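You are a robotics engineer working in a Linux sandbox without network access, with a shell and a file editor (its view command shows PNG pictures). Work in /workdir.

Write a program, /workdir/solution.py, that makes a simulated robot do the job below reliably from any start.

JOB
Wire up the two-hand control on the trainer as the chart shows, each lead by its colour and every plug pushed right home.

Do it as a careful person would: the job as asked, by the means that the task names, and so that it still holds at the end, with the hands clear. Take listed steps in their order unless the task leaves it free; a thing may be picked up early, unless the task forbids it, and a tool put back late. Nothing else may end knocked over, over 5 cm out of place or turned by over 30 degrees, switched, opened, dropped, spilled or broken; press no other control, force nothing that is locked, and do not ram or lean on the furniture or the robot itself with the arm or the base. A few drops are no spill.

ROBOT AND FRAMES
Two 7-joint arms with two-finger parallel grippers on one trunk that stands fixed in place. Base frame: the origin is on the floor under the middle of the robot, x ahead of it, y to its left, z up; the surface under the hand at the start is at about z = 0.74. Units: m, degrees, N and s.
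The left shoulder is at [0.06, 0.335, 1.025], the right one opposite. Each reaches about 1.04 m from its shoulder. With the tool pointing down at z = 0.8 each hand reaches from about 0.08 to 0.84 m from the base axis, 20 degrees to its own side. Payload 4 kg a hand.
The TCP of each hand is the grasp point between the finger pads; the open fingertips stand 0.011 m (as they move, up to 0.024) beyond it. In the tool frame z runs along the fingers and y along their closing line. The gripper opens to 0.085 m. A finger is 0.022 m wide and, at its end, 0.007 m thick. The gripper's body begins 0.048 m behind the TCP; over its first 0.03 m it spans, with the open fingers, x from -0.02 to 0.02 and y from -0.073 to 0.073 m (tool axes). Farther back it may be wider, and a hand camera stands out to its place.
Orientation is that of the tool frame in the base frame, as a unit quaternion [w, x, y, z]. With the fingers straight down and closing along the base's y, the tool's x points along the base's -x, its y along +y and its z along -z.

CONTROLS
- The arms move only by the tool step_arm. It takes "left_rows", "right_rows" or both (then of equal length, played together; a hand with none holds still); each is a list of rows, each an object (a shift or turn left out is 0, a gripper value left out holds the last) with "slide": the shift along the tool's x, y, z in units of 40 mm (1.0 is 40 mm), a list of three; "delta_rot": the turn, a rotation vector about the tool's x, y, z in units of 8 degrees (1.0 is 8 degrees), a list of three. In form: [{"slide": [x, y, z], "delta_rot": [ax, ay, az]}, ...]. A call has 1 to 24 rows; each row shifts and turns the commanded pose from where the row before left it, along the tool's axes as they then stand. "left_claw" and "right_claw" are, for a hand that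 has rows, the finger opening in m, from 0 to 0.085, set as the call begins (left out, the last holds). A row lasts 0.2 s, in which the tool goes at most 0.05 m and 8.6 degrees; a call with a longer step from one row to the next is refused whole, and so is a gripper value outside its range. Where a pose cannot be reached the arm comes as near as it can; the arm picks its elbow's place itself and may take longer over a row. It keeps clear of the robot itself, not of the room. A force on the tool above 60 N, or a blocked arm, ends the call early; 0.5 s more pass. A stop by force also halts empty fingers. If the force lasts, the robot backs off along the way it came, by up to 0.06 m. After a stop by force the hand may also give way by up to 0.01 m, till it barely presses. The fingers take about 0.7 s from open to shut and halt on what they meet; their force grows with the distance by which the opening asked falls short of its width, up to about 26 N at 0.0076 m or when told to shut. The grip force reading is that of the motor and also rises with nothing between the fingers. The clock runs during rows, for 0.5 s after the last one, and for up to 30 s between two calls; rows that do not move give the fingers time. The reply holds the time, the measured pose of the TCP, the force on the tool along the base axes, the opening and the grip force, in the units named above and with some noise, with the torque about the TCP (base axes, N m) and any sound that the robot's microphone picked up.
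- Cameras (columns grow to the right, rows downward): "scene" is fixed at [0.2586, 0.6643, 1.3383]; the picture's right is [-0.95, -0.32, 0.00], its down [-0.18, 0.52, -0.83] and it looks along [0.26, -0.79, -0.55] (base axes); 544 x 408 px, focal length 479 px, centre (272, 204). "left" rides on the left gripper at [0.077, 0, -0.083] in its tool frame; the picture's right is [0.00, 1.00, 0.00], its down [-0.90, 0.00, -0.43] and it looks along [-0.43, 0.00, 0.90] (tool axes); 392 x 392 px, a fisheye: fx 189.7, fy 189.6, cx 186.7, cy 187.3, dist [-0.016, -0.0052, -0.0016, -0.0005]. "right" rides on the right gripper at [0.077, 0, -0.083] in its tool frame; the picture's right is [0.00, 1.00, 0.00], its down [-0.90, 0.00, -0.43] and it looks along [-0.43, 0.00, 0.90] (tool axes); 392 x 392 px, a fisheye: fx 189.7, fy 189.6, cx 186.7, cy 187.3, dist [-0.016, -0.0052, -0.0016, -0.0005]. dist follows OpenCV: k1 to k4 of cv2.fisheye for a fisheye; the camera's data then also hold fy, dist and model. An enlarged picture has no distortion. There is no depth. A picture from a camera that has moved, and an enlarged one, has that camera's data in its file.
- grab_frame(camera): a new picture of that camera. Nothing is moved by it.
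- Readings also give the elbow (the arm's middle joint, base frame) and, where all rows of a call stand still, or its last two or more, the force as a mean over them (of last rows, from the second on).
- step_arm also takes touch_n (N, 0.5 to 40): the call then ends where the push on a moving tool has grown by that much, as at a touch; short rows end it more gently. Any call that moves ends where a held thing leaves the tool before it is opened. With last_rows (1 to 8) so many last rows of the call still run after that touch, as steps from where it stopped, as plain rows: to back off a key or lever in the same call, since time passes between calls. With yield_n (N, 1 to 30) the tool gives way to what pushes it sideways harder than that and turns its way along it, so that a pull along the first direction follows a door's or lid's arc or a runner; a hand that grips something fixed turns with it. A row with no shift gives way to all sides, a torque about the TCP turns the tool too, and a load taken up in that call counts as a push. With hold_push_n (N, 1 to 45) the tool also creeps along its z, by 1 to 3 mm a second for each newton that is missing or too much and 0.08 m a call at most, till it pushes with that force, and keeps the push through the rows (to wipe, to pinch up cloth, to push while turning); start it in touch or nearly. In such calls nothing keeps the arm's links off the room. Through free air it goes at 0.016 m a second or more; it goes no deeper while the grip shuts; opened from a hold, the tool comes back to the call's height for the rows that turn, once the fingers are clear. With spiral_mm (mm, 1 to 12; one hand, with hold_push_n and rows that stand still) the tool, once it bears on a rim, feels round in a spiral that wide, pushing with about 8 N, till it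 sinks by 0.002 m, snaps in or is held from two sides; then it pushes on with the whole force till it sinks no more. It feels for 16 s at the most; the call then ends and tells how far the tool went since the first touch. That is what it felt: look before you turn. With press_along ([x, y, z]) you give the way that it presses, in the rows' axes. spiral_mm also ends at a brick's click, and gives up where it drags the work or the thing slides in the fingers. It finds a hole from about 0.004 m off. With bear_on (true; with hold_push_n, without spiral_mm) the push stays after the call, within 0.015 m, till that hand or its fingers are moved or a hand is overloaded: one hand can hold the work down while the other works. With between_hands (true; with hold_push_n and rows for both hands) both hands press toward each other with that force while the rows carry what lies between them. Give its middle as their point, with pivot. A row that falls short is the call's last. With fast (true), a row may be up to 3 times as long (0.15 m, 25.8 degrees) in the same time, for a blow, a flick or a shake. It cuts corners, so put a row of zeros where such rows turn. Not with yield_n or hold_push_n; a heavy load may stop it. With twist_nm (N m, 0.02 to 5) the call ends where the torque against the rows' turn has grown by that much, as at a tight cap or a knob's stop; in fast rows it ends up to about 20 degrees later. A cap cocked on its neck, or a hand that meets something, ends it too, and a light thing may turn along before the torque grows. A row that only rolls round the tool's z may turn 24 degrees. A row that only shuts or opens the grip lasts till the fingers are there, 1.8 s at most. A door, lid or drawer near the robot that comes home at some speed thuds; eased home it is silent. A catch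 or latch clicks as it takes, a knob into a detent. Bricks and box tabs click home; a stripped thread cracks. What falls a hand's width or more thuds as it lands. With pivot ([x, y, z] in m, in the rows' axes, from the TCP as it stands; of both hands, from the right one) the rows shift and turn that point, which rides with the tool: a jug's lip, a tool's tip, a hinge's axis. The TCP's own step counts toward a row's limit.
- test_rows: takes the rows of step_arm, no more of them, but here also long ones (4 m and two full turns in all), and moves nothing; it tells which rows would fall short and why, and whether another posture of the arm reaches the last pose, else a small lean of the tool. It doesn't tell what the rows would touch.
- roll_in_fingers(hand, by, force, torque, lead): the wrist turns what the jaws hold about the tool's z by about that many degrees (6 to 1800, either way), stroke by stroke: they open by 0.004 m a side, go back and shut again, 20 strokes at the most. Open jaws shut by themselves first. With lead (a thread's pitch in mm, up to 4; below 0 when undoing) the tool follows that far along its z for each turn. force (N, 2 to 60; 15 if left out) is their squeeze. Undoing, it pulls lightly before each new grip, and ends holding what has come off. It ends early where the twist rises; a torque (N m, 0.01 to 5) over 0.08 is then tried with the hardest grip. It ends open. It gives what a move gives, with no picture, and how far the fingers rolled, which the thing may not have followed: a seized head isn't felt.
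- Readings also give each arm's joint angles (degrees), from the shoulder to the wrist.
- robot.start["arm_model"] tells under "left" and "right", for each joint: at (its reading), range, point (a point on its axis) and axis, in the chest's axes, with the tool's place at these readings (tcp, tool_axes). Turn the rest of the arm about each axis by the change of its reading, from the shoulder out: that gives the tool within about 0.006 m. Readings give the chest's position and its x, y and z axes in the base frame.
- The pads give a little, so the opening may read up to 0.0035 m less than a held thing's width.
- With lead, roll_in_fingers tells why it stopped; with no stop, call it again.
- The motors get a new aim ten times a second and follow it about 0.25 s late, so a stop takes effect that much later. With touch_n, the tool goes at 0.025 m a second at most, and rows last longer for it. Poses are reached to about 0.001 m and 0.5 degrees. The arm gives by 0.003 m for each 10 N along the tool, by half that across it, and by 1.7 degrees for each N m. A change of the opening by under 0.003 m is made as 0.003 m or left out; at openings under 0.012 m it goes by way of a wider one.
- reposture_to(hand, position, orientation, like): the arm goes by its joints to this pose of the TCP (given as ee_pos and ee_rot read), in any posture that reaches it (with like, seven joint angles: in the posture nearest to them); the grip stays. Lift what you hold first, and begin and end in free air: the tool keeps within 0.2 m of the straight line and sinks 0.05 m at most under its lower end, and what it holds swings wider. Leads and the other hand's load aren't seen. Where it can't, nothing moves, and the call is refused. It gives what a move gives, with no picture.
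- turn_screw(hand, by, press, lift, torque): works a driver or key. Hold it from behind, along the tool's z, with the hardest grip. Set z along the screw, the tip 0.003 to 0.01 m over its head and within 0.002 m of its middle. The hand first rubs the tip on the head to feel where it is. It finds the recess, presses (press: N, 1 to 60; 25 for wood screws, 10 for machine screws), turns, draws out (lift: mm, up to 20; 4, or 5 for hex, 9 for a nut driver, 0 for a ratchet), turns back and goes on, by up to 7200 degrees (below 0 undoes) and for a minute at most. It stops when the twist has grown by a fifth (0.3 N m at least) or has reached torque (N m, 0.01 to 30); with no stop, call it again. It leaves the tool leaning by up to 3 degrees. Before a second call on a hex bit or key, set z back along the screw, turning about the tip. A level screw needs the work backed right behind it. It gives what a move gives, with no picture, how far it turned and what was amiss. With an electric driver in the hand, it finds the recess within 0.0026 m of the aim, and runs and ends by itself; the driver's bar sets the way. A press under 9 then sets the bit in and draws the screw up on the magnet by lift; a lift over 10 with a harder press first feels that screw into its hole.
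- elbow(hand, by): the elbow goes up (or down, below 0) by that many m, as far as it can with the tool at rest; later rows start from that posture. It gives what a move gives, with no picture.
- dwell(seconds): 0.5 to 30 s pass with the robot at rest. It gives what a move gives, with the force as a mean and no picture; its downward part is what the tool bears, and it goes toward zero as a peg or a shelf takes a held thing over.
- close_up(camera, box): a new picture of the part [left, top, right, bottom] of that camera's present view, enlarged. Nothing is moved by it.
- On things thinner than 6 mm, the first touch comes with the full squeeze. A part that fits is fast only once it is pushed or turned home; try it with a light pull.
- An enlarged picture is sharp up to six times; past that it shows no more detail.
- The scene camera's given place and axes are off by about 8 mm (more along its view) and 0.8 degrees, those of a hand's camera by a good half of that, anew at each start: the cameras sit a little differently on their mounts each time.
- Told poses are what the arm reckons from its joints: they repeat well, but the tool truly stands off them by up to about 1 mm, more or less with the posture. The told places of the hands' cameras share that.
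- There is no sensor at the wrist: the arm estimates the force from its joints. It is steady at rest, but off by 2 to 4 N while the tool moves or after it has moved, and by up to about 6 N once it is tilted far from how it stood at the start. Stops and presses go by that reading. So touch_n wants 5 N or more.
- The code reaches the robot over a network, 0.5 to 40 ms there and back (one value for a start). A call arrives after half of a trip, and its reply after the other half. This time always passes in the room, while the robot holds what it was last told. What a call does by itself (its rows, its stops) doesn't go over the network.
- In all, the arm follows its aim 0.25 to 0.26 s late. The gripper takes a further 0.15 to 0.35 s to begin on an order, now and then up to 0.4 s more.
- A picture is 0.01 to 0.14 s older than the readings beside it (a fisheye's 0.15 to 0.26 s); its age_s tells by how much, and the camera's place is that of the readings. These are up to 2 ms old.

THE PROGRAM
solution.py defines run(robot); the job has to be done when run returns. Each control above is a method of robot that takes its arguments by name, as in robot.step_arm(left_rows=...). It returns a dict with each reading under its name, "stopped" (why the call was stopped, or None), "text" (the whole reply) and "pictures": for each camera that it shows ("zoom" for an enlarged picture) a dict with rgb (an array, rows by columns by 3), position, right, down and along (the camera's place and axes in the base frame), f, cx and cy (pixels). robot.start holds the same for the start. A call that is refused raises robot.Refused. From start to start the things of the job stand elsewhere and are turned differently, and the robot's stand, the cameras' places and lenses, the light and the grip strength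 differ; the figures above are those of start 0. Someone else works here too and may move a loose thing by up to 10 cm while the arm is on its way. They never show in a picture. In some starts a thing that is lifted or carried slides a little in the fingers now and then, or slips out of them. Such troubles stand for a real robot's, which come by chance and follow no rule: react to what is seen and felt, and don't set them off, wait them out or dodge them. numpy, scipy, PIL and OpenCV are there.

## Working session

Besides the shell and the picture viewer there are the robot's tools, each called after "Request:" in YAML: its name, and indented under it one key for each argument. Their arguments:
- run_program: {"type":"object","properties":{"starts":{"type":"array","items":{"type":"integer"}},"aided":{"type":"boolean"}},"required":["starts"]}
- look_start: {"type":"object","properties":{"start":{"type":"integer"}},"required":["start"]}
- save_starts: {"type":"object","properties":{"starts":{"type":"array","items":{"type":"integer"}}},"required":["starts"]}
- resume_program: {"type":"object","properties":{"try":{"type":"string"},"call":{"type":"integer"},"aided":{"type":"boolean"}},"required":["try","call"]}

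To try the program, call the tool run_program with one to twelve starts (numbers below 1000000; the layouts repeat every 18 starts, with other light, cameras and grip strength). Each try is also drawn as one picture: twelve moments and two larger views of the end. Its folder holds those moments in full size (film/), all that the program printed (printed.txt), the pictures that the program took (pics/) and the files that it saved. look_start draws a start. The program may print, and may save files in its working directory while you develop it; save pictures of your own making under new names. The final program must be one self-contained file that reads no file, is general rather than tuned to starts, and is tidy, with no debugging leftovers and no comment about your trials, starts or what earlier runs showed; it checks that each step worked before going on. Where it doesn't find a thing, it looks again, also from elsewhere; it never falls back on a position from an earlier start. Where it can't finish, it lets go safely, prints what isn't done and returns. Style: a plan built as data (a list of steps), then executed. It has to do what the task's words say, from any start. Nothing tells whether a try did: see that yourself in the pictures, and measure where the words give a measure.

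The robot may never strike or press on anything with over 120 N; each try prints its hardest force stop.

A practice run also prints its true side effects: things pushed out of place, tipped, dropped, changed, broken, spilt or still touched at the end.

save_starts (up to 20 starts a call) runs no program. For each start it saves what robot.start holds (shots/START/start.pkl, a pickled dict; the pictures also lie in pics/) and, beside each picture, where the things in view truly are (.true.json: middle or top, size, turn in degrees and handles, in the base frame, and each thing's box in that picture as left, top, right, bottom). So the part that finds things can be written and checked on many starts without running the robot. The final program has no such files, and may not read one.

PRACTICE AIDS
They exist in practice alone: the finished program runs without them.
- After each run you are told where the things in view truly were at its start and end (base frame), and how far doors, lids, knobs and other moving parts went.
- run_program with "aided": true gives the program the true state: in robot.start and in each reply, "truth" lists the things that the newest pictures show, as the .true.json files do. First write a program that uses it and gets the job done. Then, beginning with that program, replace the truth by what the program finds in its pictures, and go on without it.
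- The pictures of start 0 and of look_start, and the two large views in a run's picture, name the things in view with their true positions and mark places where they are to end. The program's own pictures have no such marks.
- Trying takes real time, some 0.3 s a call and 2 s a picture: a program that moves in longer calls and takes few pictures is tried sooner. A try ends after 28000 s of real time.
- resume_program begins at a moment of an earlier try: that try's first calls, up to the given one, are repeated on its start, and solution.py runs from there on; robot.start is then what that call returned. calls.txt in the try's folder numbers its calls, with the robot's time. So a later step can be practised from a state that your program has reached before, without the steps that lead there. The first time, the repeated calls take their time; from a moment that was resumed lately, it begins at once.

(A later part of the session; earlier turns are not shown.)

```bash
cd /workdir && ls && cat build.sh && wc -l src/*.py && cat runs/011_start0/log.txt | head -150
```

```text
__pycache__
base.py
build.sh
dl.py
geo.py
mont.py
pics
runs
shots
showdata.py
solution.py
src
start0
t1.py
t10.py
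t11.py
t12.py
t13.py
t14.py
t15.py
t2.py
t3.py
t4.py
t5.py
t6.py
t7.py
t8.py
t9.py
v
#!/bin/sh
cd /workdir
if [ "$1" = final ]; then cat src/a_core.py src/b_trainer.py src/d_chart.py src/c_plugs.py src/e_grips.py src/f_job.py > solution.py
else cat src/a_core.py src/b_trainer.py src/d_chart.py src/c_plugs.py src/e_grips.py src/f_job.py src/z_dev.py > solution.py; fi
python3 -m py_compile solution.py && wc -l solution.py
  346 src/a_core.py
   67 src/b_trainer.py
  195 src/c_plugs.py
   50 src/d_chart.py
   53 src/dev_data.py
   17 src/dev_grip.py
   88 src/e_grips.py
  408 src/f_job.py
   56 src/z_dev.py
 1280 total
[39] bench left [620.1 -19.3 739.8] 0.34 [ 1.6 -1.8 -1.2] [ 0.1 -0.1  0.1]
[39] bench right [620.  -19.5 739.2] -0.21 [-1.2  3.6 -6.8] [ 0.1 -0.2 -0.1]
[42] == connect black LEFT KEY 14
[46] search ('black', 1) ['(-64.2,154.8,6.5 h0.0 r0.0)', '(-78.2,-47.2,6.5 h-10.0 r-0.0)', '(-142.2,-43.2,6.5 h-180.0 r-0.0)']
[49]   fit v14 black  (-66.8,153.9,7.8 h-3.9 r2.7) 1.00
[49]   fit v14 black  (-66.8,153.9,7.8 h-3.9 r2.7) 1.00
[49]   fit v14 black  (-123.9,163.0,6.4 h166.2 r-0.1) 0.29
[49] grip left (-66.8,153.9,7.8 h-3.9 r2.7) along -1 skew 0 lean -3 roll 0 w 29 z 25.7 
[52]   fit v16 black  (-66.5,154.5,6.3 h-3.9 r0.9) 1.00
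[61] held (0.0,0.0,-18.9 h0.0 r1.0) 0.0129
[61] lay_down (-0.09, np.float64(0.13511470870965867))
[72] search ('black', 1) ['(-89.0,136.4,6.5 h0.0 r0.0)', '(-80.0,-43.6,6.5 h0.0 r0.0)', '(-147.0,-47.6,6.5 h-170.0 r-0.0)']
[75]   fit v19 black  (-90.4,135.5,7.8 h-3.5 r2.6) 1.00
[75]   fit v19 black  (-90.4,135.5,7.8 h-3.5 r2.3) 1.00
[75]   fit v19 black  (-148.7,145.1,6.1 h164.4 r-0.4) 0.32
[75] grip left (-90.4,135.5,7.8 h-3.5 r2.6) along -1 skew 0 lean -3 roll 0 w 29 z 25.7 
[78]   fit v21 black  (-90.0,136.0,6.2 h-3.4 r0.8) 1.00
[86] held (1.4,0.0,-19.2 h0.0 r0.8) 0.0133
[89]   fit v22 black held (1.4,0.6,-19.4 h0.3 r0.2) 1.00
[92]   fit v23 black held (1.2,0.6,-19.5 h0.3 r0.1) 1.00
[92]   socket [-0.   0.6  0.7] 0.96
[94] start (-33.6,111.7,59.8 h-0.5 r-0.0)
[96]   move left {'step': 0.002} (-25.1,111.2,59.2 h-0.5 r-0.5) F [-6.7  1.3 -0.3] w 0.0129  
[99]   move left {'step': 0.002} (-15.0,111.2,59.3 h-0.6 r-1.0) F [-19.5   5.7   3.1] w 0.0129  ['heard: snap']
[101] push True heard: snap end (-15.3,111.3,59.0 h-0.6 r-0.2)
[105]   fit v24 black  (-12.9,111.8,40.4 h-0.2 r0.6) 0.80
[105] == aside
[107] search ('black', 1) ['(-79.4,-44.3,6.5 h0.0 r0.0)', '(-131.4,-47.3,6.5 h-10.0 r-0.0)', '(-146.4,-47.3,6.5 h-170.0 r-0.0)']
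[110]   fit v26 black  (-81.2,-45.3,7.4 h-2.2 r2.4) 0.99
[110]   fit v26 black  (-81.2,-45.3,7.3 h-2.2 r0.9) 0.99
[110]   fit v26 black  (-132.6,-48.2,6.0 h-173.0 r0.2) 0.29
[110] grip left (-81.2,-45.3,7.4 h-2.2 r2.4) along -1 skew 0 lean -2 roll 0 w 29 z 25.7 
[113]   fit v28 black  (-81.0,-45.6,6.0 h-2.2 r1.1) 1.00
[122] held (1.8,0.0,-20.0 h0.0 r1.2) 0.0133
[122]   fit v29 black held (1.7,0.5,-20.1 h-0.0 r0.7) 1.00
[122] lay_down (-0.1, np.float64(0.0753), 0.012)
[136] == connect blue SUPPLY 0V
[137] search ('blue', 1) ['(-154.9,-58.1,6.5 h10.0 r0.0)', '(-139.9,-116.1,6.5 h10.0 r0.0)']
[140]   fit v32 blue  (-156.3,-55.9,6.5 h14.3 r0.4) 0.99
[140]   fit v32 blue  (-156.4,-56.0,7.0 h14.1 r0.7) 0.99
[140]   fit v32 blue  (-139.9,-113.1,7.8 h14.3 r0.1) 0.64
[140] grip left (-156.3,-55.9,6.5 h14.3 r0.4) along -1 skew -0 lean -0 roll -1 w 29 z 25.7 
[143]   fit v34 blue  (-156.3,-55.9,7.0 h14.2 r-0.2) 1.00
[151] held (1.2,0.0,-18.7 h0.0 r-0.2) 0.0133
[157]   fit v35 blue held (1.3,0.8,-18.9 h0.0 r-0.4) 1.00
[160]   fit v36 blue held (1.1,0.4,-19.0 h0.1 r-0.5) 1.00
[160]   socket [-0.1  0.3  0.3] 1.00
[162] start (-33.1,26.3,59.4 h0.0 r0.5)
[164]   move left {'step': 0.002} (-25.3,25.6,59.0 h-0.1 r0.0) F [-7.6 -0.4 -1.5] w 0.0129  
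[166]   move left {'step': 0.002} (-15.9,25.7,59.2 h-0.3 r-0.6) F [-22.3   3.7   2.2] w 0.0129  ['heard: snap']
[168] push True heard: snap end (-16.2,25.8,58.9 h-0.2 r0.3)
[172]   fit v37 blue  (-14.7,25.9,39.6 h-0.1 r-0.8) 1.00
[172] == connect blue VALVE A2
[174] search ('blue', -1) ['(-121.6,-103.2,6.5 h-70.0 r-0.0)']
[182]   fit v39 blue  (-122.0,-98.5,6.1 h-71.2 r0.1) 1.00
[182]   fit v39 blue  (-122.0,-98.5,6.1 h-71.2 r0.1) 1.00
[182] grip right (-122.0,-98.5,6.1 h-71.2 r0.1) along -1 skew -0 lean -0 roll -1 w 29 z 25.7 
[187]   fit v41 blue  (-122.3,-98.2,6.4 h-71.4 r0.4) 1.00
[195] held (1.0,0.0,-19.4 h0.0 r0.5) 0.0129
[200]   fit v42 blue held (1.7,-0.1,-19.5 h-0.4 r0.0) 1.00
[202]   fit v43 blue held (1.2,0.3,-19.4 h-0.3 r0.0) 1.00
[202]   socket [-0.1  0.  -0.4] 0.98
[204] start (-33.5,-26.4,58.8 h0.2 r-0.1)
[206]   move right {'step': 0.002} (-25.5,-26.0,59.5 h0.2 r-0.3) F [-7.7 -1.7 -0.2] w 0.0133  
[208]   move right {'step': 0.002} (-15.8,-25.9,59.6 h0.4 r-1.1) F [-20.8  -5.6   6.6] w 0.0133  ['heard: snap']
[210] push True heard: snap end (-16.1,-26.1,59.2 h0.3 r-0.2)
[214]   fit v44 blue  (-14.7,-25.9,39.9 h-0.1 r-0.2) 1.00
[214] == connect yellow VALVE A1
[217] search ('yellow', 1) ['(-43.1,-291.7,6.5 h-30.0 r-0.0)', '(-85.1,-359.7,6.5 h-30.0 r-0.0)']
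[219]   fit v46 yellow  (-46.0,-289.8,6.1 h-31.2 r1.3) 1.00
[219]   fit v46 yellow  (-46.0,-289.8,6.1 h-31.2 r1.3) 1.00
[219]   fit v46 yellow  (-92.5,-256.3,6.4 h140.8 r0.4) 0.18
[219] grip right (-46.0,-289.8,6.1 h-31.2 r1.3) along -1 skew -0 lean -1 roll -1 w 29 z 25.7 
[223]   fit v48 yellow  (-46.0,-289.9,6.1 h-31.2 r0.2) 1.00
[233] held (0.9,0.0,-19.7 h0.0 r0.4) 0.0129
[244]   fit v49 yellow held (1.0,0.1,-20.0 h-0.3 r-0.0) 1.00
[246]   fit v50 yellow held (1.3,0.0,-19.7 h-0.3 r0.3) 1.00
[246]   socket [-0.1  0.   0.1] 1.00
[248] start (-33.4,-62.4,60.0 h0.1 r-0.1)
[250]   move right {'step': 0.002} (-25.0,-61.8,59.4 h0.1 r-0.3) F [-6.2 -1.7  0.9] w 0.0129  
[253]   move right {'step': 0.002} (-15.1,-61.7,59.5 h0.2 r-1.0) F [-19.5  -5.4   4.8] w 0.0129  ['heard: snap']
[255] push True heard: snap end (-15.4,-61.8,59.2 h0.1 r-0.2)
[259]   fit v51 yellow  (-14.5,-62.0,39.8 h-0.1 r-0.5) 1.00
[259] == connect yellow RIGHT KEY 14
[262] search ('yellow', -1) ['(-126.8,-223.1,6.5 h-70.0 r-0.0)']
[264]   fit v53 yellow  (-127.4,-223.2,6.3 h-74.5 r0.7) 1.00
[264]   fit v53 yellow  (-127.4,-223.2,6.3 h-74.5 r0.5) 1.00
[264]   fit v53 yellow  (-138.9,-161.4,6.6 h94.4 r0.6) 0.25
[264] grip right (-127.4,-223.2,6.3 h-74.5 r0.5) along -1 skew -0 lean -1 roll -3 w 29 z 25.7 
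[269]   fit v55 yellow  (-128.1,-222.7,6.1 h-74.8 r0.1) 1.00
[276] held (1.5,0.0,-19.9 h0.0 r0.2) 0.0129
[280]   fit v56 yellow held (2.1,0.5,-19.8 h-0.5 r0.3) 1.00
[283]   fit v57 yellow held (2.4,0.2,-19.9 h-0.4 r0.2) 1.00
[283]   socket [-0.1 -0.3  0.6] 1.00
[286] start (-33.8,-184.0,60.9 h0.2 r-0.3)
[288]   move right {'step': 0.002} (-26.0,-183.5,59.6 h0.3 r-0.5) F [-6.1 -1.7 -1.7] w 0.0129  
[291]   move right {'step': 0.002} (-15.8,-183.4,59.7 h0.3 r-1.3) F [-19.6  -1.8   2.7] w 0.0129  ['heard: snap']
[293] push True heard: snap end (-16.1,-183.5,59.4 h0.3 r-0.2)
[297]   fit v58 yellow  (-13.9,-183.5,39.7 h-0.0 r-0.5) 1.00
[297] == connect black RIGHT KEY 11
[299] search ('black', -1) ['(-99.6,70.3,6.5 h20.0 r0.0)', '(-166.6,146.3,6.5 h40.0 r0.0)', '(-147.6,47.3,6.5 h-150.0 r-0.0)']
[308]   fit v60 black  (-102.1,72.3,6.8 h21.8 r2.0) 0.99
[308]   fit v60 black  (-102.1,72.3,6.7 h21.8 r2.0) 0.99
[308]   fit v60 black  (-151.3,48.4,6.4 h-151.1 r0.5) 0.21
[308] grip left (-102.1,72.3,6.7 h21.8 r2.0) along -1 skew 0 lean -2 roll 0 w 29 z 25.7 
[311]   fit v62 black  (-102.5,72.5,5.8 h21.7 r1.3) 1.00
[320] held (0.5,0.0,-19.9 h0.0 r1.1) 0.0129
[329]   fit v63 black held (0.4,0.6,-19.8 h0.1 r0.7) 1.00
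[331]   fit v64 black held (0.6,0.6,-20.0 h0.2 r0.6) 1.00
[331]   socket [-0.   0.4 -0.4] 1.00
[335] start (-32.8,-111.8,59.9 h-0.5 r-0.5)
[337]   move left {'step': 0.002} (-24.8,-111.9,59.5 h-0.5 r-0.7) F [-8.3  2.3  0.2] w 0.0129  
[340]   move left {'step': 0.002} (-15.4,-112.1,59.7 h-0.6 r-1.4) F [-22.9   9.3   4.8] w 0.0133  ['heard: snap']
[341] push True heard: snap end (-15.7,-111.9,59.4 h-0.5 r-0.5)
[355]   fit v65 black  (-13.1,-112.0,40.4 h0.1 r0.6) 0.81
[355] == connect red SUPPLY 24V
[365] search ('red', -1) ['(-13.7,227.7,6.5 h10.0 r0.0)', '(-23.7,306.4,6.5 h10.0 r0.0)', '(-30.7,222.7,6.5 h-160.0 r-0.0)']
[368]   fit v68 red  (-15.9,225.6,6.4 h6.7 r0.9) 1.00
[368]   fit v68 red  (-15.9,225.6,6.4 h6.7 r0.9) 1.00
[368]   fit v68 red  (-71.6,224.4,6.4 h176.2 r-0.1) 0.22
[368] grip left (-15.9,225.6,6.4 h6.7 r0.9) along -5 skew 0 lean 9 roll -0 w 29 z 26.8 
[371]   fit v70 red  (-16.2,226.0,6.6 h6.6 r-0.5) 1.00
[382] held (5.0,0.0,-21.5 h0.0 r-10.5) 0.0129
[390]   fit v71 red held (5.1,0.8,-21.6 h0.2 r-10.3) 1.00
[392]   fit v72 red held (5.2,1.0,-21.6 h0.4 r-10.0) 1.00
[392]   socket [-0.   0.5  0.1] 1.00
[396] start (-41.1,61.7,60.2 h-0.2 r10.0)
[398]   move left {'step': 0.002} (-32.8,61.6,60.5 h-0.2 r9.8) F [-10.    1.4   2.4] w 0.0129  
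[401]   move left {'step': 0.002} (-23.1,61.6,60.5 h-0.5 r9.1) F [-23.1   4.4   5.4] w 0.0133  ['heard: snap']
[402] push True heard: snap end (-23.4,61.7,60.1 h-0.2 r9.9)
[407]   fit v73 red  (-14.6,62.2,39.7 h-0.0 r-0.7) 1.00
[407] == connect red LEFT KEY 11
[409] search ('red', 1) ['(-93.0,209.8,6.5 h50.0 r0.0)']
[412]   fit v75 red  (-94.7,210.8,6.0 h55.2 r0.5) 1.00
[412]   fit v75 red  (-94.7,210.8,6.0 h55.2 r0.4) 0.99
[412]   fit v75 red  (-129.8,167.9,6.4 h-132.6 r0.2) 0.15
[412] grip left (-94.7,210.8,6.0 h55.2 r0.5) along -1 skew 0 lean -0 roll 2 w 29 z 25.7 
[416]   fit v77 red  (-95.0,211.3,6.2 h55.3 r-0.2) 1.00
[424] held (0.3,0.0,-19.9 h0.0 r-0.3) 0.0129
[427]   fit v78 red held (0.1,0.6,-20.0 h0.3 r-0.4) 1.00
[430]   fit v79 red held (-0.0,0.4,-19.9 h0.4 r-0.3) 1.00
[430]   socket [-0.   0.3  0.7] 1.00
[432] start (-31.9,183.6,60.8 h-0.5 r0.1)
[434]   move left {'step': 0.002} (-24.0,183.2,59.8 h-0.6 r-0.1) F [-6.3  0.6 -1.7] w 0.0133  
[437]   move left {'step': 0.002} (-13.5,183.1,59.8 h-0.6 r-0.8) F [-19.9   3.7   2.1] w 0.0129  ['heard: snap']
[439] push True heard: snap end (-13.8,183.2,59.5 h-0.5 r0.1)
[443]   fit v80 red  (-14.0,183.6,39.8 h-0.2 r-0.4) 1.00
[443] == connect red LEFT KEY 11
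[444]   fit v81 red  (-14.1,183.5,39.8 h-0.2 r-0.5) 1.00
[444] == connect black LEFT KEY 14
```

```bash
cd /workdir && cat src/a_core.py
```

```text
"""Wire up the two-hand control on the trainer.

All places are in the bench frame: its origin lies on the table under the middle of the
trainer's face, x points into the trainer, y to the left and z up.
"""
import itertools
from collections import namedtuple

import cv2
import numpy as np
from scipy import ndimage
from scipy.optimize import least_squares
from scipy.spatial.transform import Rotation

# ----------------------------------------------------------------------------------------
# The things' own dimensions (m)
# ----------------------------------------------------------------------------------------

TABLE_Z = 0.74
SOCKETS = {  # label: place along the face, left to right
    "LEFT KEY 11": 0.1833, "LEFT KEY 12": 0.1473, "LEFT KEY 14": 0.1113,
    "SUPPLY 24V": 0.062, "SUPPLY 0V": 0.026, "VALVE A2": -0.026, "VALVE A1": -0.062,
    "RIGHT KEY 11": -0.1113, "RIGHT KEY 12": -0.1473, "RIGHT KEY 14": -0.1833,
}
SOCKET_Z = 0.040
COLLAR = 0.018  # diameter of the disc round a socket
KEY = np.array([0.055, 0.1475, 0.084])  # the left green key; the right one mirrors it
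TRAINER = [  # boxes as (low corner, high corner): modules, base plate, keys, valve
    ((0.0, -0.205, 0.0), (0.085, 0.205, 0.076)),
    ((0.0, -0.229, 0.0), (0.085, 0.229, 0.004)),
    ((0.040, 0.132, 0.07), (0.070, 0.163, 0.090)),
    ((0.040, -0.163, 0.07), (0.070, -0.132, 0.090)),
    ((0.040, -0.072, 0.07), (0.075, -0.012, 0.100)),
]
CHART_ZONE = ((0.10, -0.29, 0.0), (0.45, 0.29, 0.27))

PLUG_HALF = 0.0065  # half the width of a plug's square body
BODY_HALF = 0.015  # half the body's length; a plug's place is the middle of its body
PIN = 0.014
CONE = 0.010

TRAVEL_Z = 0.125  # the TCP's height at which empty fingers pass over the trainer
CARRY_Z = 0.085  # the TCP's height at which a held plug passes over plugged leads
LANE_X = -0.09  # plugs are carried along the face at this distance
OPEN = 0.085

COLOURS = ("red", "yellow", "blue", "black")
X, Y, Z = np.eye(3)


class Trouble(Exception):
    """A step did not work."""


# ----------------------------------------------------------------------------------------
# Geometry
# ----------------------------------------------------------------------------------------

class Pose(namedtuple("Pose", "p R")):
    """A place and its axes (the columns of R)."""

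    def __matmul__(self, other):
        return Pose(self.p + self.R @ other.p, self.R @ other.R)

    def inverse(self):
        return Pose(-self.R.T @ self.p, self.R.T)

    def carry(self, points):
        return np.asarray(points) @ self.R.T + self.p

    def shifted(self, by):
        return Pose(self.p + by, self.R)

    @property
    def heading(self):
        return np.degrees(np.arctan2(self.R[1, 0], self.R[0, 0]))

    @property
    def rise(self):
        return np.degrees(np.arcsin(self.R[2, 0]))


def turn(heading=0.0, rise=0.0, roll=0.0):
    """Axes whose x has this heading and rises by so many degrees."""
    return Rotation.from_euler("ZYX", [heading, -rise, roll], degrees=True).as_matrix()


def placed(x, y, z, heading=0.0, rise=0.0, roll=0.0):
    return Pose(np.array([x, y, z], float), turn(heading, rise, roll))


def tool_at(x, y, z, heading=0.0, lean=0.0, roll=0.0):
    """A tool pose: fingers down, leaning forward by lean, the camera behind them."""
    return Pose(np.array([x, y, z], float), turn(heading, lean, roll) @ np.diag([-1.0, 1.0, -1.0]))


def angle_between(a, b):
    return np.degrees(Rotation.from_matrix(a.R.T @ b.R).magnitude())


def wrap(degrees):
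    return (degrees + 180.0) % 360.0 - 180.0


def grown(boxes, margin):
    return [(np.subtract(low, margin), np.add(high, margin)) for low, high in boxes]


def rays_hit(eye, rays, boxes):
    """Which rays from eye meet any of the boxes."""
    inverse = 1.0 / np.where(np.abs(rays) < 1e-9, 1e-9, rays)
    hit = np.zeros(rays.shape[:-1], bool)
    for low, high in boxes:
        a, b = (np.array(low) - eye) * inverse, (np.array(high) - eye) * inverse
        hit |= np.maximum(np.minimum(a, b).max(-1), 0.0) < np.maximum(a, b).min(-1)
    return hit


def clearance(points, boxes):
    """The least distance from the points to the boxes; below 0 if one lies inside."""
    least = np.inf
    for low, high in boxes:
        gap = np.maximum(np.array(low) - points, points - np.array(high))
        least = min(least, (np.linalg.norm(np.maximum(gap, 0), axis=-1) + np.minimum(gap.max(-1), 0)).min())
    return least


def fingertip_z(width):
    """How far the fingertips stand beyond the TCP at this opening."""
    return np.sqrt(0.0571 ** 2 - (width / 2 - 0.005) ** 2) - 0.0329


def gripper_boxes(width):
    """The gripper with its camera, as boxes in the tool frame."""
    half, tip = width / 2, fingertip_z(width)
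    side = [((-0.011, half, tip - 0.037), (0.011, half + 0.007, tip)),
            ((-0.008, half, tip - 0.037), (0.008, half + 0.014, tip - 0.006)),
            ((-0.014, half, tip - 0.058), (0.014, half + 0.016, tip - 0.035)),
            ((-0.012, half, tip - 0.060), (0.012, half + 0.036, tip - 0.041)),
            ((-0.012, half, tip - 0.078), (0.012, min(half + 0.046, 0.075), tip - 0.060)),
            ((-0.012, 0.0, -0.100), (0.012, 0.062 + half / 3, tip - 0.076)),
            ((-0.020, 0.007, -0.085), (0.020, half + 0.014, tip - 0.058))]
    mirrored = [((a[0], -b[1], a[2]), (b[0], -a[1], b[2])) for a, b in side]
    return side + mirrored + [((-0.012, -0.02, -0.10), (0.012, 0.02, -0.047)),
                              ((-0.038, -0.04, -0.20), (0.038, 0.04, -0.098)),
                              ((-0.055, -0.013, -0.12), (-0.03, 0.013, -0.082))]


CAMERA_BOX = ((0.06, -0.016, -0.116), (0.099, 0.016, -0.080))


# ----------------------------------------------------------------------------------------
# Pictures
# ----------------------------------------------------------------------------------------

class View:
    """A picture with its camera's pose in the bench frame."""

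    def __init__(self, picture, bench, mount=np.zeros(6)):
        self.picture = picture
        self.rgb = picture.get("rgb")
        told = Pose(np.array(picture["position"]),
                    np.column_stack([picture[axis] for axis in ("right", "down", "along")]))
        self.camera = bench.inverse() @ told @ Pose(mount[:3], Rotation.from_rotvec(mount[3:]).as_matrix())
        self.focal = np.array([picture["f"], picture.get("fy", picture["f"])])
        self.centre = np.array([picture["cx"], picture["cy"]]) - 0.5
        self.dist = picture["dist"] if picture.get("model") == "fisheye" else None

    def _bent(self, angle):
        return angle * np.polyval([*self.dist[::-1], 1.0], angle ** 2)

    def project(self, points):
        local = (np.asarray(points) - self.camera.p) @ self.camera.R
        if self.dist is None:
            return self.centre + self.focal * local[..., :2] / np.maximum(local[..., 2:], 1e-6)
        radius = np.linalg.norm(local[..., :2], axis=-1, keepdims=True) + 1e-12
        return self.centre + self.focal * local[..., :2] / radius * self._bent(np.arctan2(radius, local[..., 2:]))

    def rays(self, pixels):
        flat = (np.asarray(pixels) - self.centre) / self.focal
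        if self.dist is None:
            local = np.concatenate([flat, np.ones_like(flat[..., :1])], -1)
        else:
            radius = np.linalg.norm(flat, axis=-1, keepdims=True) + 1e-12
            angles = np.linspace(0, 1.5, 300)
            angle = np.interp(radius, self._bent(angles), angles)
            local = np.concatenate([flat / radius * np.sin(angle), np.cos(angle)], -1)
        return local @ self.camera.R.T

    def on_plane(self, pixels, axis, level):
        """Where the pixels' rays meet the plane on which this coordinate has this level."""
        rays = self.rays(pixels)
        return self.camera.p + rays * ((level - self.camera.p[axis]) / rays[..., axis])[..., None]

    def sample(self, image, points):
        """The image's values at a grid of points, 0 where they are out of view."""
        pixels = self.project(points).astype(np.float32)
        return cv2.remap(image, pixels[..., 0], pixels[..., 1], cv2.INTER_LINEAR)

    def balanced(self):
        """The picture in units of its own white."""
        rgb = self.rgb.astype(np.float32)
        top = rgb.max(-1)
        pale = rgb[(top - rgb.min(-1) < 0.4 * top) & (top > 12)]
        light = pale.sum(-1)
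        low, high = np.percentile(light, [84, 94])
        return rgb / pale[(light >= low) & (light <= high)].mean(0)


def grid(origin, across, down, columns, rows, step):
    """A grid of points round origin, as an array of rows by columns by 3."""
    a = (np.arange(columns) - (columns - 1) / 2) * step
    b = (np.arange(rows) - (rows - 1) / 2) * step
    return np.asarray(origin) + a[None, :, None] * across + b[:, None, None] * down


# ----------------------------------------------------------------------------------------
# A hand
# ----------------------------------------------------------------------------------------

class Hand:
    """One arm with its gripper and camera, worked in the bench frame as this arm reckons it."""

    def __init__(self, robot, side):
        self.robot, self.side = robot, side
        self.outward = 1.0 if side == "left" else -1.0
        self.reply = robot.start
        self.bench = placed(0, 0, TABLE_Z)
        self.mount = np.zeros(6)  # how far the camera truly sits off its told pose
        self.aim = self._measured()
        self.heard = ""
        self.lens = robot.start["pictures"][side]
        self.camera_on_tool = self.aim.inverse() @ View(self.lens, placed(0, 0, 0)).camera

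    def reading(self, name):
        return self.reply[f"{self.side}_{name}"]

    def _measured(self):
        w, x, y, z = self.reading("ee_rot")
        return Pose(np.array(self.reading("ee_pos")), Rotation.from_quat([x, y, z, w]).as_matrix())

    @property
    def pose(self):
        return self.bench.inverse() @ self._measured()

    @property
    def target(self):
        return self.bench.inverse() @ self.aim

    @property
    def width(self):
        return self.reading("width")

    @property
    def force(self):
        return self.bench.R.T @ self.reading("force")

    def _rows(self, poses, step, swing):
        rows, here = [], self.aim
        for goal in (self.bench @ pose for pose in poses):
            twist = Rotation.from_matrix(here.R.T @ goal.R).as_rotvec()
            count = int(max(np.linalg.norm(goal.p - here.p) / step, np.degrees(np.linalg.norm(twist)) / swing) + 0.9999)
            for i in range(count):
                axes = here.R @ Rotation.from_rotvec(twist * i / count).as_matrix()
                rows.append({"slide": (axes.T @ (goal.p - here.p) / count / 0.04).tolist(),
                             "delta_rot": (np.degrees(twist) / count / 8).tolist()})
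            here = goal
        return rows, here

    def reaches(self, *poses):
        """Whether the arm could go through these poses from where it stands."""
        rows, _ = self._rows(poses, step=0.3, swing=60)
        try:
            return not rows or "fall short" not in self.robot.test_rows(**{f"{self.side}_rows": rows})["text"]
        except self.robot.Refused:
            return False

    def move(self, *poses, claw=None, step=0.035, rest=2, **options):
        """Go through the poses and rest there; tell whether no stop cut it short."""
        rows, self.aim = self._rows(poses, step, swing=7.5)
        rows += [{"slide": [0, 0, 0]}] * rest
        if claw is not None:
            options[f"{self.side}_claw"] = claw
        for i in range(0, len(rows), 24):
            self.reply = self.robot.step_arm(**{f"{self.side}_rows": rows[i:i + 24]}, **options)
            self.heard += "".join(line for line in self.reply["text"].splitlines() if line.startswith("heard"))
            if self.reply["stopped"]:
                self.relax()
                return False
        return True

    def relax(self):
        """Reckon on from where the tool is."""
        self.aim = self._measured()

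    def go(self, *poses, **options):
        """Move through free air; it is trouble if the tool does not get there."""
        for way in (poses, poses[-1:]):
            if not self.move(*way, **options):
                raise Trouble(f"the {self.side} hand was stopped: {self.reply['stopped']}")
            if np.linalg.norm(self.pose.p - self.target.p) < 0.005 and angle_between(self.pose, self.target) < 3:
                return
            self.relax()
        raise Trouble(f"the {self.side} hand fell short")

    def way_to(self, goal, height=TRAVEL_Z):
        """A way that rises clear of the trainer, crosses over and comes down to the goal."""
        here = self.target
        height = max(height, min(here.p[2], goal.p[2]))
        up, over = (pose.shifted(max(height - pose.p[2], 0) * Z) for pose in (here, goal))
        return [up, over, goal]

    def travel(self, goals, **options):
        """Go to the first of the goals that is in reach; tell whether one was."""
        for goal in goals:
            if self.reaches(*self.way_to(goal)):
                self.go(*self.way_to(goal), **options)
                return True
        return False

    def settle(self, goal, within=0.0005):
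        """Trim the aim until the tool is measured at the goal."""
        for _ in range(3):
            off = goal.p - self.pose.p
            if np.abs(off).max() < within:
                break
            self.go(self.target.shifted(off))

    def _view(self, picture):
        view = View(picture, self.bench, self.mount)
        view.tool, view.width = self.pose, self.width
        return view

    def look(self):
        return self._view(self.robot.grab_frame(camera=self.side)["pictures"][self.side])

    def zoom(self, point, radius):
        """An enlarged picture that shows so much round the point."""
        wide = self._view(self.lens)
        wide.camera = self.pose @ self.camera_on_tool @ Pose(self.mount[:3], np.eye(3))
        half = max(33.0, wide.focal[0] * radius / np.linalg.norm(point - wide.camera.p))
        u, v = np.clip(wide.project(point), half, self.lens["rgb"].shape[0] - half)
        box = [int(u - half), int(v - half), int(u + half), int(v + half)]
        return self._view(self.robot.close_up(camera=self.side, box=box)["pictures"]["zoom"])
```

```bash
cd /workdir && cat src/f_job.py
```

```text
# ----------------------------------------------------------------------------------------
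# The job
# ----------------------------------------------------------------------------------------

Step = namedtuple("Step", "action colour socket", defaults=(None, None))

LOOKOUTS = [(-0.06, 0.08), (-0.06, -0.08), (-0.06, 0.27), (-0.06, -0.27), (0.03, 0.34), (0.03, -0.34),
            (-0.08, 0.44), (-0.08, -0.44), (-0.13, 0.17), (-0.13, -0.17), (0.02, 0.02)]
UPRIGHT = tool_at(0, 0, 0)
SLIDES = [np.array([along, 0, sag, 0, rise, 0]) for rise in (0, -12, 12, -28, 28)
          for along, sag in ((0, 0), (0.005, 0), (-0.005, 0), (0, -0.004))]


def plug_at(socket, gap=0.0):
    """The pose of a plug that lacks so much of being home."""
    return placed(-BODY_HALF - gap, SOCKETS[socket], SOCKET_Z)


class Job:
    """The steps' actions. Each checks its own result and raises Trouble if that is wanting."""

    def __init__(self, robot):
        self.robot = robot
        self.hands = [Hand(robot, "left"), Hand(robot, "right")]
        self.hand = None  # the hand at work; the other one is parked
        self.wiring = {}
        self.seated = {}  # socket: colour
        self.misses = 0  # grips that failed since the last good one

    # -- the hands

    def park(self, hand):
        goal = hand.bench.inverse() @ tool_at(0.36, 0.46 * hand.outward, TABLE_Z + 0.28, 30 * hand.outward)
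        hand.go(*hand.way_to(goal, height=0.2), claw=OPEN)

    def use(self, hand):
        if hand is not self.hand:
            self.park(self.hands[hand is self.hands[0]])
            self.hand = hand
        return hand

    def hands_for(self, y, heading=0.0):
        """Both hands, the better placed one first; each wrist turns most freely outward."""
        return sorted(self.hands, key=lambda hand: -hand.outward * (y + 0.002 * heading) - 0.12 * (hand is self.hand))

    def blinds(self):
        """The boxes in front of which no loose plug is looked for."""
        plugs = [((-0.043, SOCKETS[s] - 0.008, 0.032), (0.0, SOCKETS[s] + 0.008, 0.048)) for s in self.seated]
        return grown(TRAINER + plugs, 0.002) + [CHART_ZONE]

    def obstacles(self):
        return TRAINER + [((-0.045, SOCKETS[s] - 0.006, 0.0), (0.0, SOCKETS[s] + 0.006, 0.046)) for s in self.seated]

    def let_go(self):
        """Put down whatever the working hand holds and lift it clear."""
        hand = self.hand
        if hand is None:
            return
        hand.relax()
        if hand.width < 0.02 and hand.reading("finger_force") > 8:
            here = hand.pose
            if here.p[2] > 0.04 and abs(here.p[1]) < 0.27 and here.p[0] > LANE_X:
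                hand.move(here.shifted((LANE_X - here.p[0]) * X), step=0.005, touch_n=25)
            if hand.width > 0.002:
                hand.move(hand.target.shifted((0.028 - hand.target.p[2]) * Z), step=0.005, touch_n=6)
            hand.move(claw=0.024, rest=3)
        hand.move(hand.target.shifted(max(TRAVEL_Z - hand.target.p[2], 0) * Z), step=0.02)

    # -- the trainer and its chart

    def find_trainer(self, step):
        """Find the trainer by its keys, then let each hand measure it by its sockets."""
        pictures = [self.robot.start["pictures"][name] for name in ("left", "right", "scene")]
        rough = next(filter(None, map(bench_from_keys, pictures)), None) or self.look_for_keys()
        for hand in self.hands[::-1]:
            hand.bench = rough
            self.use(hand)
            sightings = []
            for x, y, heading, lean in ((-0.07, 0, 0, 40), (-0.05, -0.13, 0, 10), (-0.05, 0, 30, 20), (-0.05, 0, -30, 20),
                                        (-0.04, 0, 0, 0), (-0.05, 0.13, 0, 10)):
                if hand.travel([tool_at(x, y * hand.outward, TRAVEL_Z, heading * share, lean) for share in (1, 0.5)]):
                    view = hand.look()
                    collars = find_collars(view)
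                    if collars:
                        sightings.append((view.picture, collars))
                        hand.bench, hand.mount, error = fit_bench(sightings, rough)
            if len(sightings) < 3 or error > 0.6:
                raise Trouble("the trainer's sockets are not seen clearly")
            rough = hand.bench

    def look_for_keys(self):
        for hand, x, y in itertools.product(self.hands, (0.5, 0.4, 0.6), (0.0, 0.15)):
            if self.use(hand).travel([hand.bench.inverse() @ tool_at(x, y * hand.outward, TABLE_Z + 0.32)]):
                rough = bench_from_keys(hand.look().picture)
                if rough:
                    return rough
        raise Trouble("the trainer is not to be seen")

    def study_chart(self, step):
        hand = self.hand
        for x, y, z, lean in ((0, 0, 0.22, 55), (0, 0.1, 0.24, 50), (0, -0.1, 0.24, 50), (-0.04, 0, 0.27, 40)):
            if hand.travel([tool_at(x, y, z, 0, lean)]):
                self.wiring = read_chart(hand.zoom(np.array([0.25, y, 0.14]), 0.27))
                if self.wiring:
                    return
        raise Trouble("the chart cannot be read")

    # -- taking a plug

    def search(self, colour, side):
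        """Likely loose plugs of this colour, the one farthest to this side first."""
        loose = 2 - list(self.seated.values()).count(colour)
        likely = sum(SOCKETS[socket] for socket in self.wiring[colour]) + 0.01 * self.hand.outward
        spots = []
        for looks, (x, y) in enumerate(sorted(LOOKOUTS, key=lambda at: abs(at[1] - likely) + 2 * abs(at[0] + 0.06))):
            hand = self.use(self.hands_for(y)[0])
            if hand.travel([tool_at(x, y, 0.17, heading * hand.outward) for heading in (0, 30)], claw=OPEN):
                view = hand.look()
                spots = distinct(spots + spot_plugs(view, colour, view.camera.p + 0.03 * X, 0.28, self.blinds()))
            sure = [pose for score, pose in spots if score > 0.86][:loose]
            if len(sure) == loose or (sure and looks > 3):
                break
        sure.sort(key=lambda pose: -side * pose.p[1])
        return sure + [pose for _, pose in spots[len(sure):len(sure) + 6]]

    def inspect(self, colour, spot):
        """Look closely at a likely plug; give its pose and the picture, or None."""
        hand = self.hand
        x, y = min(spot.p[0] + 0.05, 0.03), spot.p[1]
        goals = [tool_at(x - back, y - aside * hand.outward, TRAVEL_Z, heading * hand.outward)
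                 for back, aside, heading in ((0, 0, 0), (0, 0, 30), (0.05, 0, 0), (0.06, 0.05, 30), (0.03, -0.08, 0))]
        if not hand.travel(goals, claw=OPEN):
            return None
        view = hand.zoom(spot.p, 0.055)
        fits = [fit_plug(view, colour, guess, (0.01, 0.01, 0.002, 20, 3, 2))
                for guess in [spot] + [pose for _, pose in spot_plugs(view, colour, spot.p, 0.06, self.blinds())[:2]]]
        plug, share = max(fits, key=lambda fit: fit[1] - 6 * np.linalg.norm(fit[0].p - spot.p))
        return (plug, view) if share > 0.55 else None

    def choose_grip(self, colour, plug, view):
        hand = self.hand
        cord = Patch(hand.look(), plug.p, 0.14, self.blinds()).follow_cord(colour, plug)
        options = grips(plug, cord, Patch(view, plug.p, 0.06, self.blinds()), colour, self.obstacles())
        beyond = set()
        for grip in itertools.islice(options, 4 * self.misses, None):
            posture = tuple(grip.tool.R.round(1).ravel())
            if posture not in beyond:
                if hand.reaches(*hand.way_to(grip.tool)):
                    return grip
                beyond.add(posture)
            if len(beyond) > 30:
                break
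        return None

    def take(self, colour, side):
        """Lift a loose plug of this colour; give its pose in the hand and the grip."""
        for spot in self.search(colour, side):
            for hand in self.hands_for(spot.p[1], spot.heading):
                self.use(hand)
                seen = self.inspect(colour, spot)
                grip = seen and self.choose_grip(colour, *seen)
                if grip:
                    return self.grasp(colour, seen[0], grip), grip
                if not seen and np.linalg.norm(hand.pose.p[:2] - spot.p[:2]) < 0.13:
                    break
        self.misses = 0
        raise Trouble(f"no loose {colour} plug can be taken")

    def grasp(self, colour, plug, grip):
        hand, tool = self.hand, grip.tool
        hand.go(*hand.way_to(tool.shifted(0.04 * Z)), claw=grip.opening)
        if not grip.on_cord:
            again, share = fit_plug(hand.zoom(plug.p, 0.04), colour, plug, (0.005, 0.005, 0.001, 8, 3, 2))
            if share < 0.4 or np.linalg.norm(again.p - plug.p) > 0.005:
                raise Trouble(f"the {colour} plug has moved")
            tool, plug = tool.shifted((again.p - plug.p) * [1, 1, 0]), again
        self.misses += 1
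        hand.go(tool.shifted(0.02 * Z), rest=1)
        down = hand.move(tool.shifted(hand.target.p - hand.pose.p), step=0.005, touch_n=8)
        if not down and hand.pose.p[2] > tool.p[2] + 0.003:
            raise Trouble(f"something is in the way beside the {colour} plug")
        if not down:
            hand.move(hand.pose.shifted(0.001 * Z))
        hand.move(claw=0.0, rest=4)
        if not (0.001 < hand.width < 0.009 if grip.on_cord else 0.0115 < hand.width < 0.0146):
            hand.move(claw=grip.opening, rest=3)
            raise Trouble(f"the fingers shut at {hand.width * 1000:.1f} mm on the {colour} lead")
        lying = (hand.pose @ UPRIGHT).inverse() @ (grip.spot if grip.on_cord else plug)
        here = hand.target
        lifted = here.shifted((CARRY_Z - here.p[2]) * Z)
        self.carry(lifted, lifted.shifted(min(LANE_X - here.p[0], 0) * X))
        self.misses = 0
        return UPRIGHT @ placed(lying.p[0], 0, lying.p[2], 0, lying.rise)

    def carry(self, *poses):
        """Move what the hand holds, gently enough to notice a snag."""
        self.hand.go(*poses, step=0.02, touch_n=10)
        if self.hand.width < 0.001:
            raise Trouble("the plug slipped out of the fingers")

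    def in_hand(self, colour, held, view=None):
        """The plug's pose in the hand as the camera sees it now."""
        hand = self.hand
        guess = hand.pose @ held
        view = view or hand.zoom(guess.p, 0.032)
        plug, share = fit_plug(view, colour, guess, (0.002, 0.002, 0.001, 1.5, 2, 1), held=True)
        if share < 0.85:
            slid, slid_share = fit_plug(view, colour, guess, (0.008, 0.002, 0.004, 1.5, 20, 1), SLIDES, held=True)
            if slid_share > share + 0.08:
                plug, share = slid, slid_share
        if share < 0.45:
            raise Trouble(f"the {colour} plug is not seen in the fingers")
        return hand.pose.inverse() @ plug

    def lay_down(self, colour, held, x, y, sideways=0.05):
        """Lay the held plug, pointing at the trainer, on a free place near x, y."""
        hand = self.hand
        heading = (hand.pose @ held).heading
        turned = [heading * share for share in (0, 0.25, 0.5, 0.75, 1)]
        ways = [placed(x, y, CARRY_Z - 0.019, heading) @ held.inverse() for heading in turned]
        over = next((way for way in ways if hand.reaches(way, way.shifted(-0.06 * Z))), hand.target)
        self.carry(over)
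        patch = Patch(hand.look(), (hand.pose @ held).p, 0.12, self.blinds())
        taken, room = patch.others(colour), grid((hand.pose @ held).p - 0.005 * X, X, Y, 36, 26, 0.002)
        shifts = [np.array([dx, dy, 0]) for dx in (0, -0.02, -0.04, 0.015) for dy in np.linspace(-sideways, sideways, 7)]
        over = over.shifted(min(shifts, key=lambda by: patch.at(taken, room + by).mean() + 0.6 * np.linalg.norm(by)))
        drop = min((over @ held).p[2] - PLUG_HALF, over.carry(gripper_points(hand.width))[:, 2].min()) - 0.001
        self.carry(over, over.shifted((0.02 - drop) * Z))
        hand.move(over.shifted(-drop * Z), step=0.005, touch_n=6)
        hand.move(claw=hand.width + 0.012, rest=3)
        hand.go(hand.target.shifted((TRAVEL_Z - hand.target.p[2]) * Z), step=0.02)

    # -- plugging

    def can_plug(self, held, socket):
        """Whether a plug that is held like this can be pushed home."""
        tool = plug_at(socket) @ held.inverse()
        grip = (tool @ UPRIGHT).inverse() @ plug_at(socket)
        return (-16 < grip.rise < 10 and -0.007 < grip.p[0] < 0.011 and grip.p[2] > -0.0245
                and clearance(tool.carry(gripper_points(0.023)), self.obstacles()) > 0.0008)

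    def insert(self, colour, socket, held):
        """Line the held plug up with the socket by eye and push it home; give held anew if that fails."""
        hand = self.hand
        before = plug_at(socket, PIN + 0.008)
        self.carry(tool_at(LANE_X, before.p[1], CARRY_Z), tool_at(LANE_X + 0.02, before.p[1], CARRY_Z - 0.01))
        held = self.in_hand(colour, held)
        for _ in range(4):
            if not self.can_plug(held, socket):
                break
            self.carry(before.shifted(-0.008 * X) @ held.inverse(), before @ held.inverse())
            view = hand.zoom(before.p + 0.012 * X, 0.038)
            held, reckoned = self.in_hand(colour, held, view), held
            if np.linalg.norm(held.p - reckoned.p) > 0.003 or angle_between(held, reckoned) > 5:
                continue
            middle, share = fit_socket(view, SOCKETS[socket])
            start = plug_at(socket, PIN + 0.003)
            if share > 0.5:
                start = start.shifted((middle - start.p) * [0, 1, 1])
            start = start @ held.inverse()
            hand.go(start, step=0.005)
            hand.settle(start)
            if self.push_home(PIN + 0.003):
                return None
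            hand.move(start.shifted(-0.012 * X), step=0.004)
            held = self.in_hand(colour, held)
        self.carry(hand.target.shifted((LANE_X - hand.target.p[0]) * X))
        return held

    def push_home(self, way):
        """Push the held plug on by this much, till it snaps in; tell whether it got there."""
        hand = self.hand
        aim, start = hand.target, hand.pose.p[0]
        hand.heard = ""
        if way > PIN:
            hand.move(aim.shifted(0.011 * X), step=0.002)
            if hand.pose.p[0] - start < 0.0058:
                hand.move(hand.pose.shifted(0.001 * X), rest=1)
                hand.move(rest=6, hold_push_n=22, spiral_mm=4, press_along=(hand.pose.R.T @ X).tolist())
                hand.relax()
                if hand.pose.p[0] - start < 0.0075:
                    return False
                aim = hand.pose.shifted((start - hand.pose.p[0]) * X)
        for squeeze in (0.011, 0.014, 0.018):
            if "snap" in hand.heard or hand.force[0] < -38:
                break
            hand.move(aim.shifted((way + squeeze) * X), step=0.002)
        home = "snap" in hand.heard or hand.pose.p[0] - start > way - 0.0015
        hand.move(hand.target.shifted((hand.pose.p[0] - hand.target.p[0]) * X), step=0.004)
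        return home

    def release(self):
        hand = self.hand
        hand.move(claw=0.023, rest=3)
        hand.go(hand.target.shifted((TRAVEL_Z - hand.target.p[2]) * Z), step=0.015)

    def plug_in_socket(self, colour, socket):
        """The pose of the plug that sticks in this socket, seen from above, or None."""
        home = plug_at(socket)
        hand = self.use(self.hands_for(home.p[1])[0])
        starts = [np.array([-gap, 0, 0, 0, 0, 0]) for gap in (0, 0.004, 0.008, 0.012)]
        for x, aside in ((0.0, 0.0), (0.015, 0.03), (-0.01, -0.03)):
            if hand.travel([tool_at(x, home.p[1] + aside, TRAVEL_Z)], claw=0.06):
                plug, share = fit_plug(hand.zoom(home.p, 0.04), colour, home, (0.02, 0.002, 0.0006, 3, 2, 1), starts)
                if share > 0.55 and abs(plug.p[1] - home.p[1]) < 0.004:
                    return plug
        return None

    def is_home(self, colour, socket):
        """Look whether the plug is right home, and push it home if it only sticks in the socket."""
        for _ in range(3):
            self.seated.pop(socket, None)
            plug = self.plug_in_socket(colour, socket)
            if plug is None:
                return False
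            self.seated[socket] = colour
            gap = -BODY_HALF - plug.p[0]
            if gap < 0.002:
                return True
            hand, tool = self.hand, tool_at(plug.p[0] - 0.002, plug.p[1], SOCKET_Z + 0.019)
            hand.go(*hand.way_to(tool.shifted(0.025 * Z)), claw=0.023)
            hand.go(tool, step=0.005, touch_n=8)
            hand.move(claw=0.0, rest=4)
            self.push_home(min(gap, PIN))
            self.release()
        raise Trouble(f"the {colour} plug does not go home in {socket}")

    def connect(self, step):
        """Plug one end of a lead into its socket."""
        colour, socket = step.colour, step.socket
        if socket in self.seated and self.is_home(colour, socket):
            return
        side = 1 if socket == self.wiring[colour][0] else -1
        for _ in range(4):
            held, grip = self.take(colour, side)
            hand = self.hand
            if not grip.on_cord and self.can_plug(held, socket) and hand.reaches(
                    tool_at(LANE_X, SOCKETS[socket], CARRY_Z), plug_at(socket, -0.015) @ held.inverse()):
                held = self.insert(colour, socket, held)
                if held is None:
                    self.release()
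                    if self.is_home(colour, socket):
                        return
                    raise Trouble(f"the {colour} plug did not stay in {socket}")
            here = (hand.pose @ held).p
            back = -0.04 * grip.on_cord
            self.lay_down(colour, held, LANE_X + back, here[1] + np.clip(SOCKETS[socket] - here[1], -0.02, 0.02))
        raise Trouble(f"the {colour} plug found no good hold")

    def set_aside(self, step):
        """Lay a lead's free end beside its plugged end, out of the way of the other leads."""
        held, grip = self.take(step.colour, 1)
        beside = SOCKETS[step.socket] - np.sign(SOCKETS[step.socket]) * 0.036
        self.lay_down(step.colour, held if grip.on_cord else self.in_hand(step.colour, held), -0.10, beside, 0.012)

    def stand_clear(self, step):
        for hand in self.hands:
            self.park(hand)
        self.hand = None

    def execute(self, plan, tries=5):
        """Carry out the steps in turn, each till it works; give those that did not."""
        undone = []
        for step in plan:
            for _ in range(tries):
                try:
                    step.action(self, step)
                    break
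                except (Trouble, self.robot.Refused) as trouble:
                    print(f"{step.action.__name__} {step.colour or ''} {step.socket or ''}: {trouble}")
                    self.let_go()
            else:
                undone.append(step)
        return undone


def wiring_plan(wiring):
    """The steps of the wiring, in an order in which no plugged lead comes to lie on a loose one.

    The longest lead spans the others' sockets. Its left end goes in first and its right end waits beside
    that, till the leads that lie clear of it are in. Each lead's inner socket is served first.
    """
    def places(colour):
        return [SOCKETS[socket] for socket in wiring[colour]]

    def both_ends(colours):
        return [Step(Job.connect, colour, socket) for colour in colours
                for socket in sorted(wiring[colour], key=lambda socket: abs(SOCKETS[socket]))]

    longest = max(wiring, key=lambda colour: np.ptp(places(colour)))
    first, last = wiring[longest]
    others = sorted(set(wiring) - {longest}, key=lambda colour: abs(sum(places(colour))))
    clear = [colour for colour in others if max(places(colour)) < SOCKETS[first] - 0.06]
    return ([Step(Job.connect, longest, first), Step(Job.set_aside, longest, first)] + both_ends(clear)
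            + [Step(Job.connect, longest, last)] + both_ends(colour for colour in others if colour not in clear))


def run(robot):
    job = Job(robot)
    if job.execute([Step(Job.find_trainer)], tries=2) or job.execute([Step(Job.study_chart)], tries=2):
        print("Not done: no lead is plugged in.")
    else:
        plan = wiring_plan(job.wiring)
        job.execute(plan)
        review = sorted((step for step in plan if step.action is Job.connect), key=lambda step: -SOCKETS[step.socket])
        for step in job.execute(review, tries=3):
            print(f"Not done: the {step.colour} plug is not home in {step.socket}.")
    job.execute([Step(Job.stand_clear)], tries=2)
```

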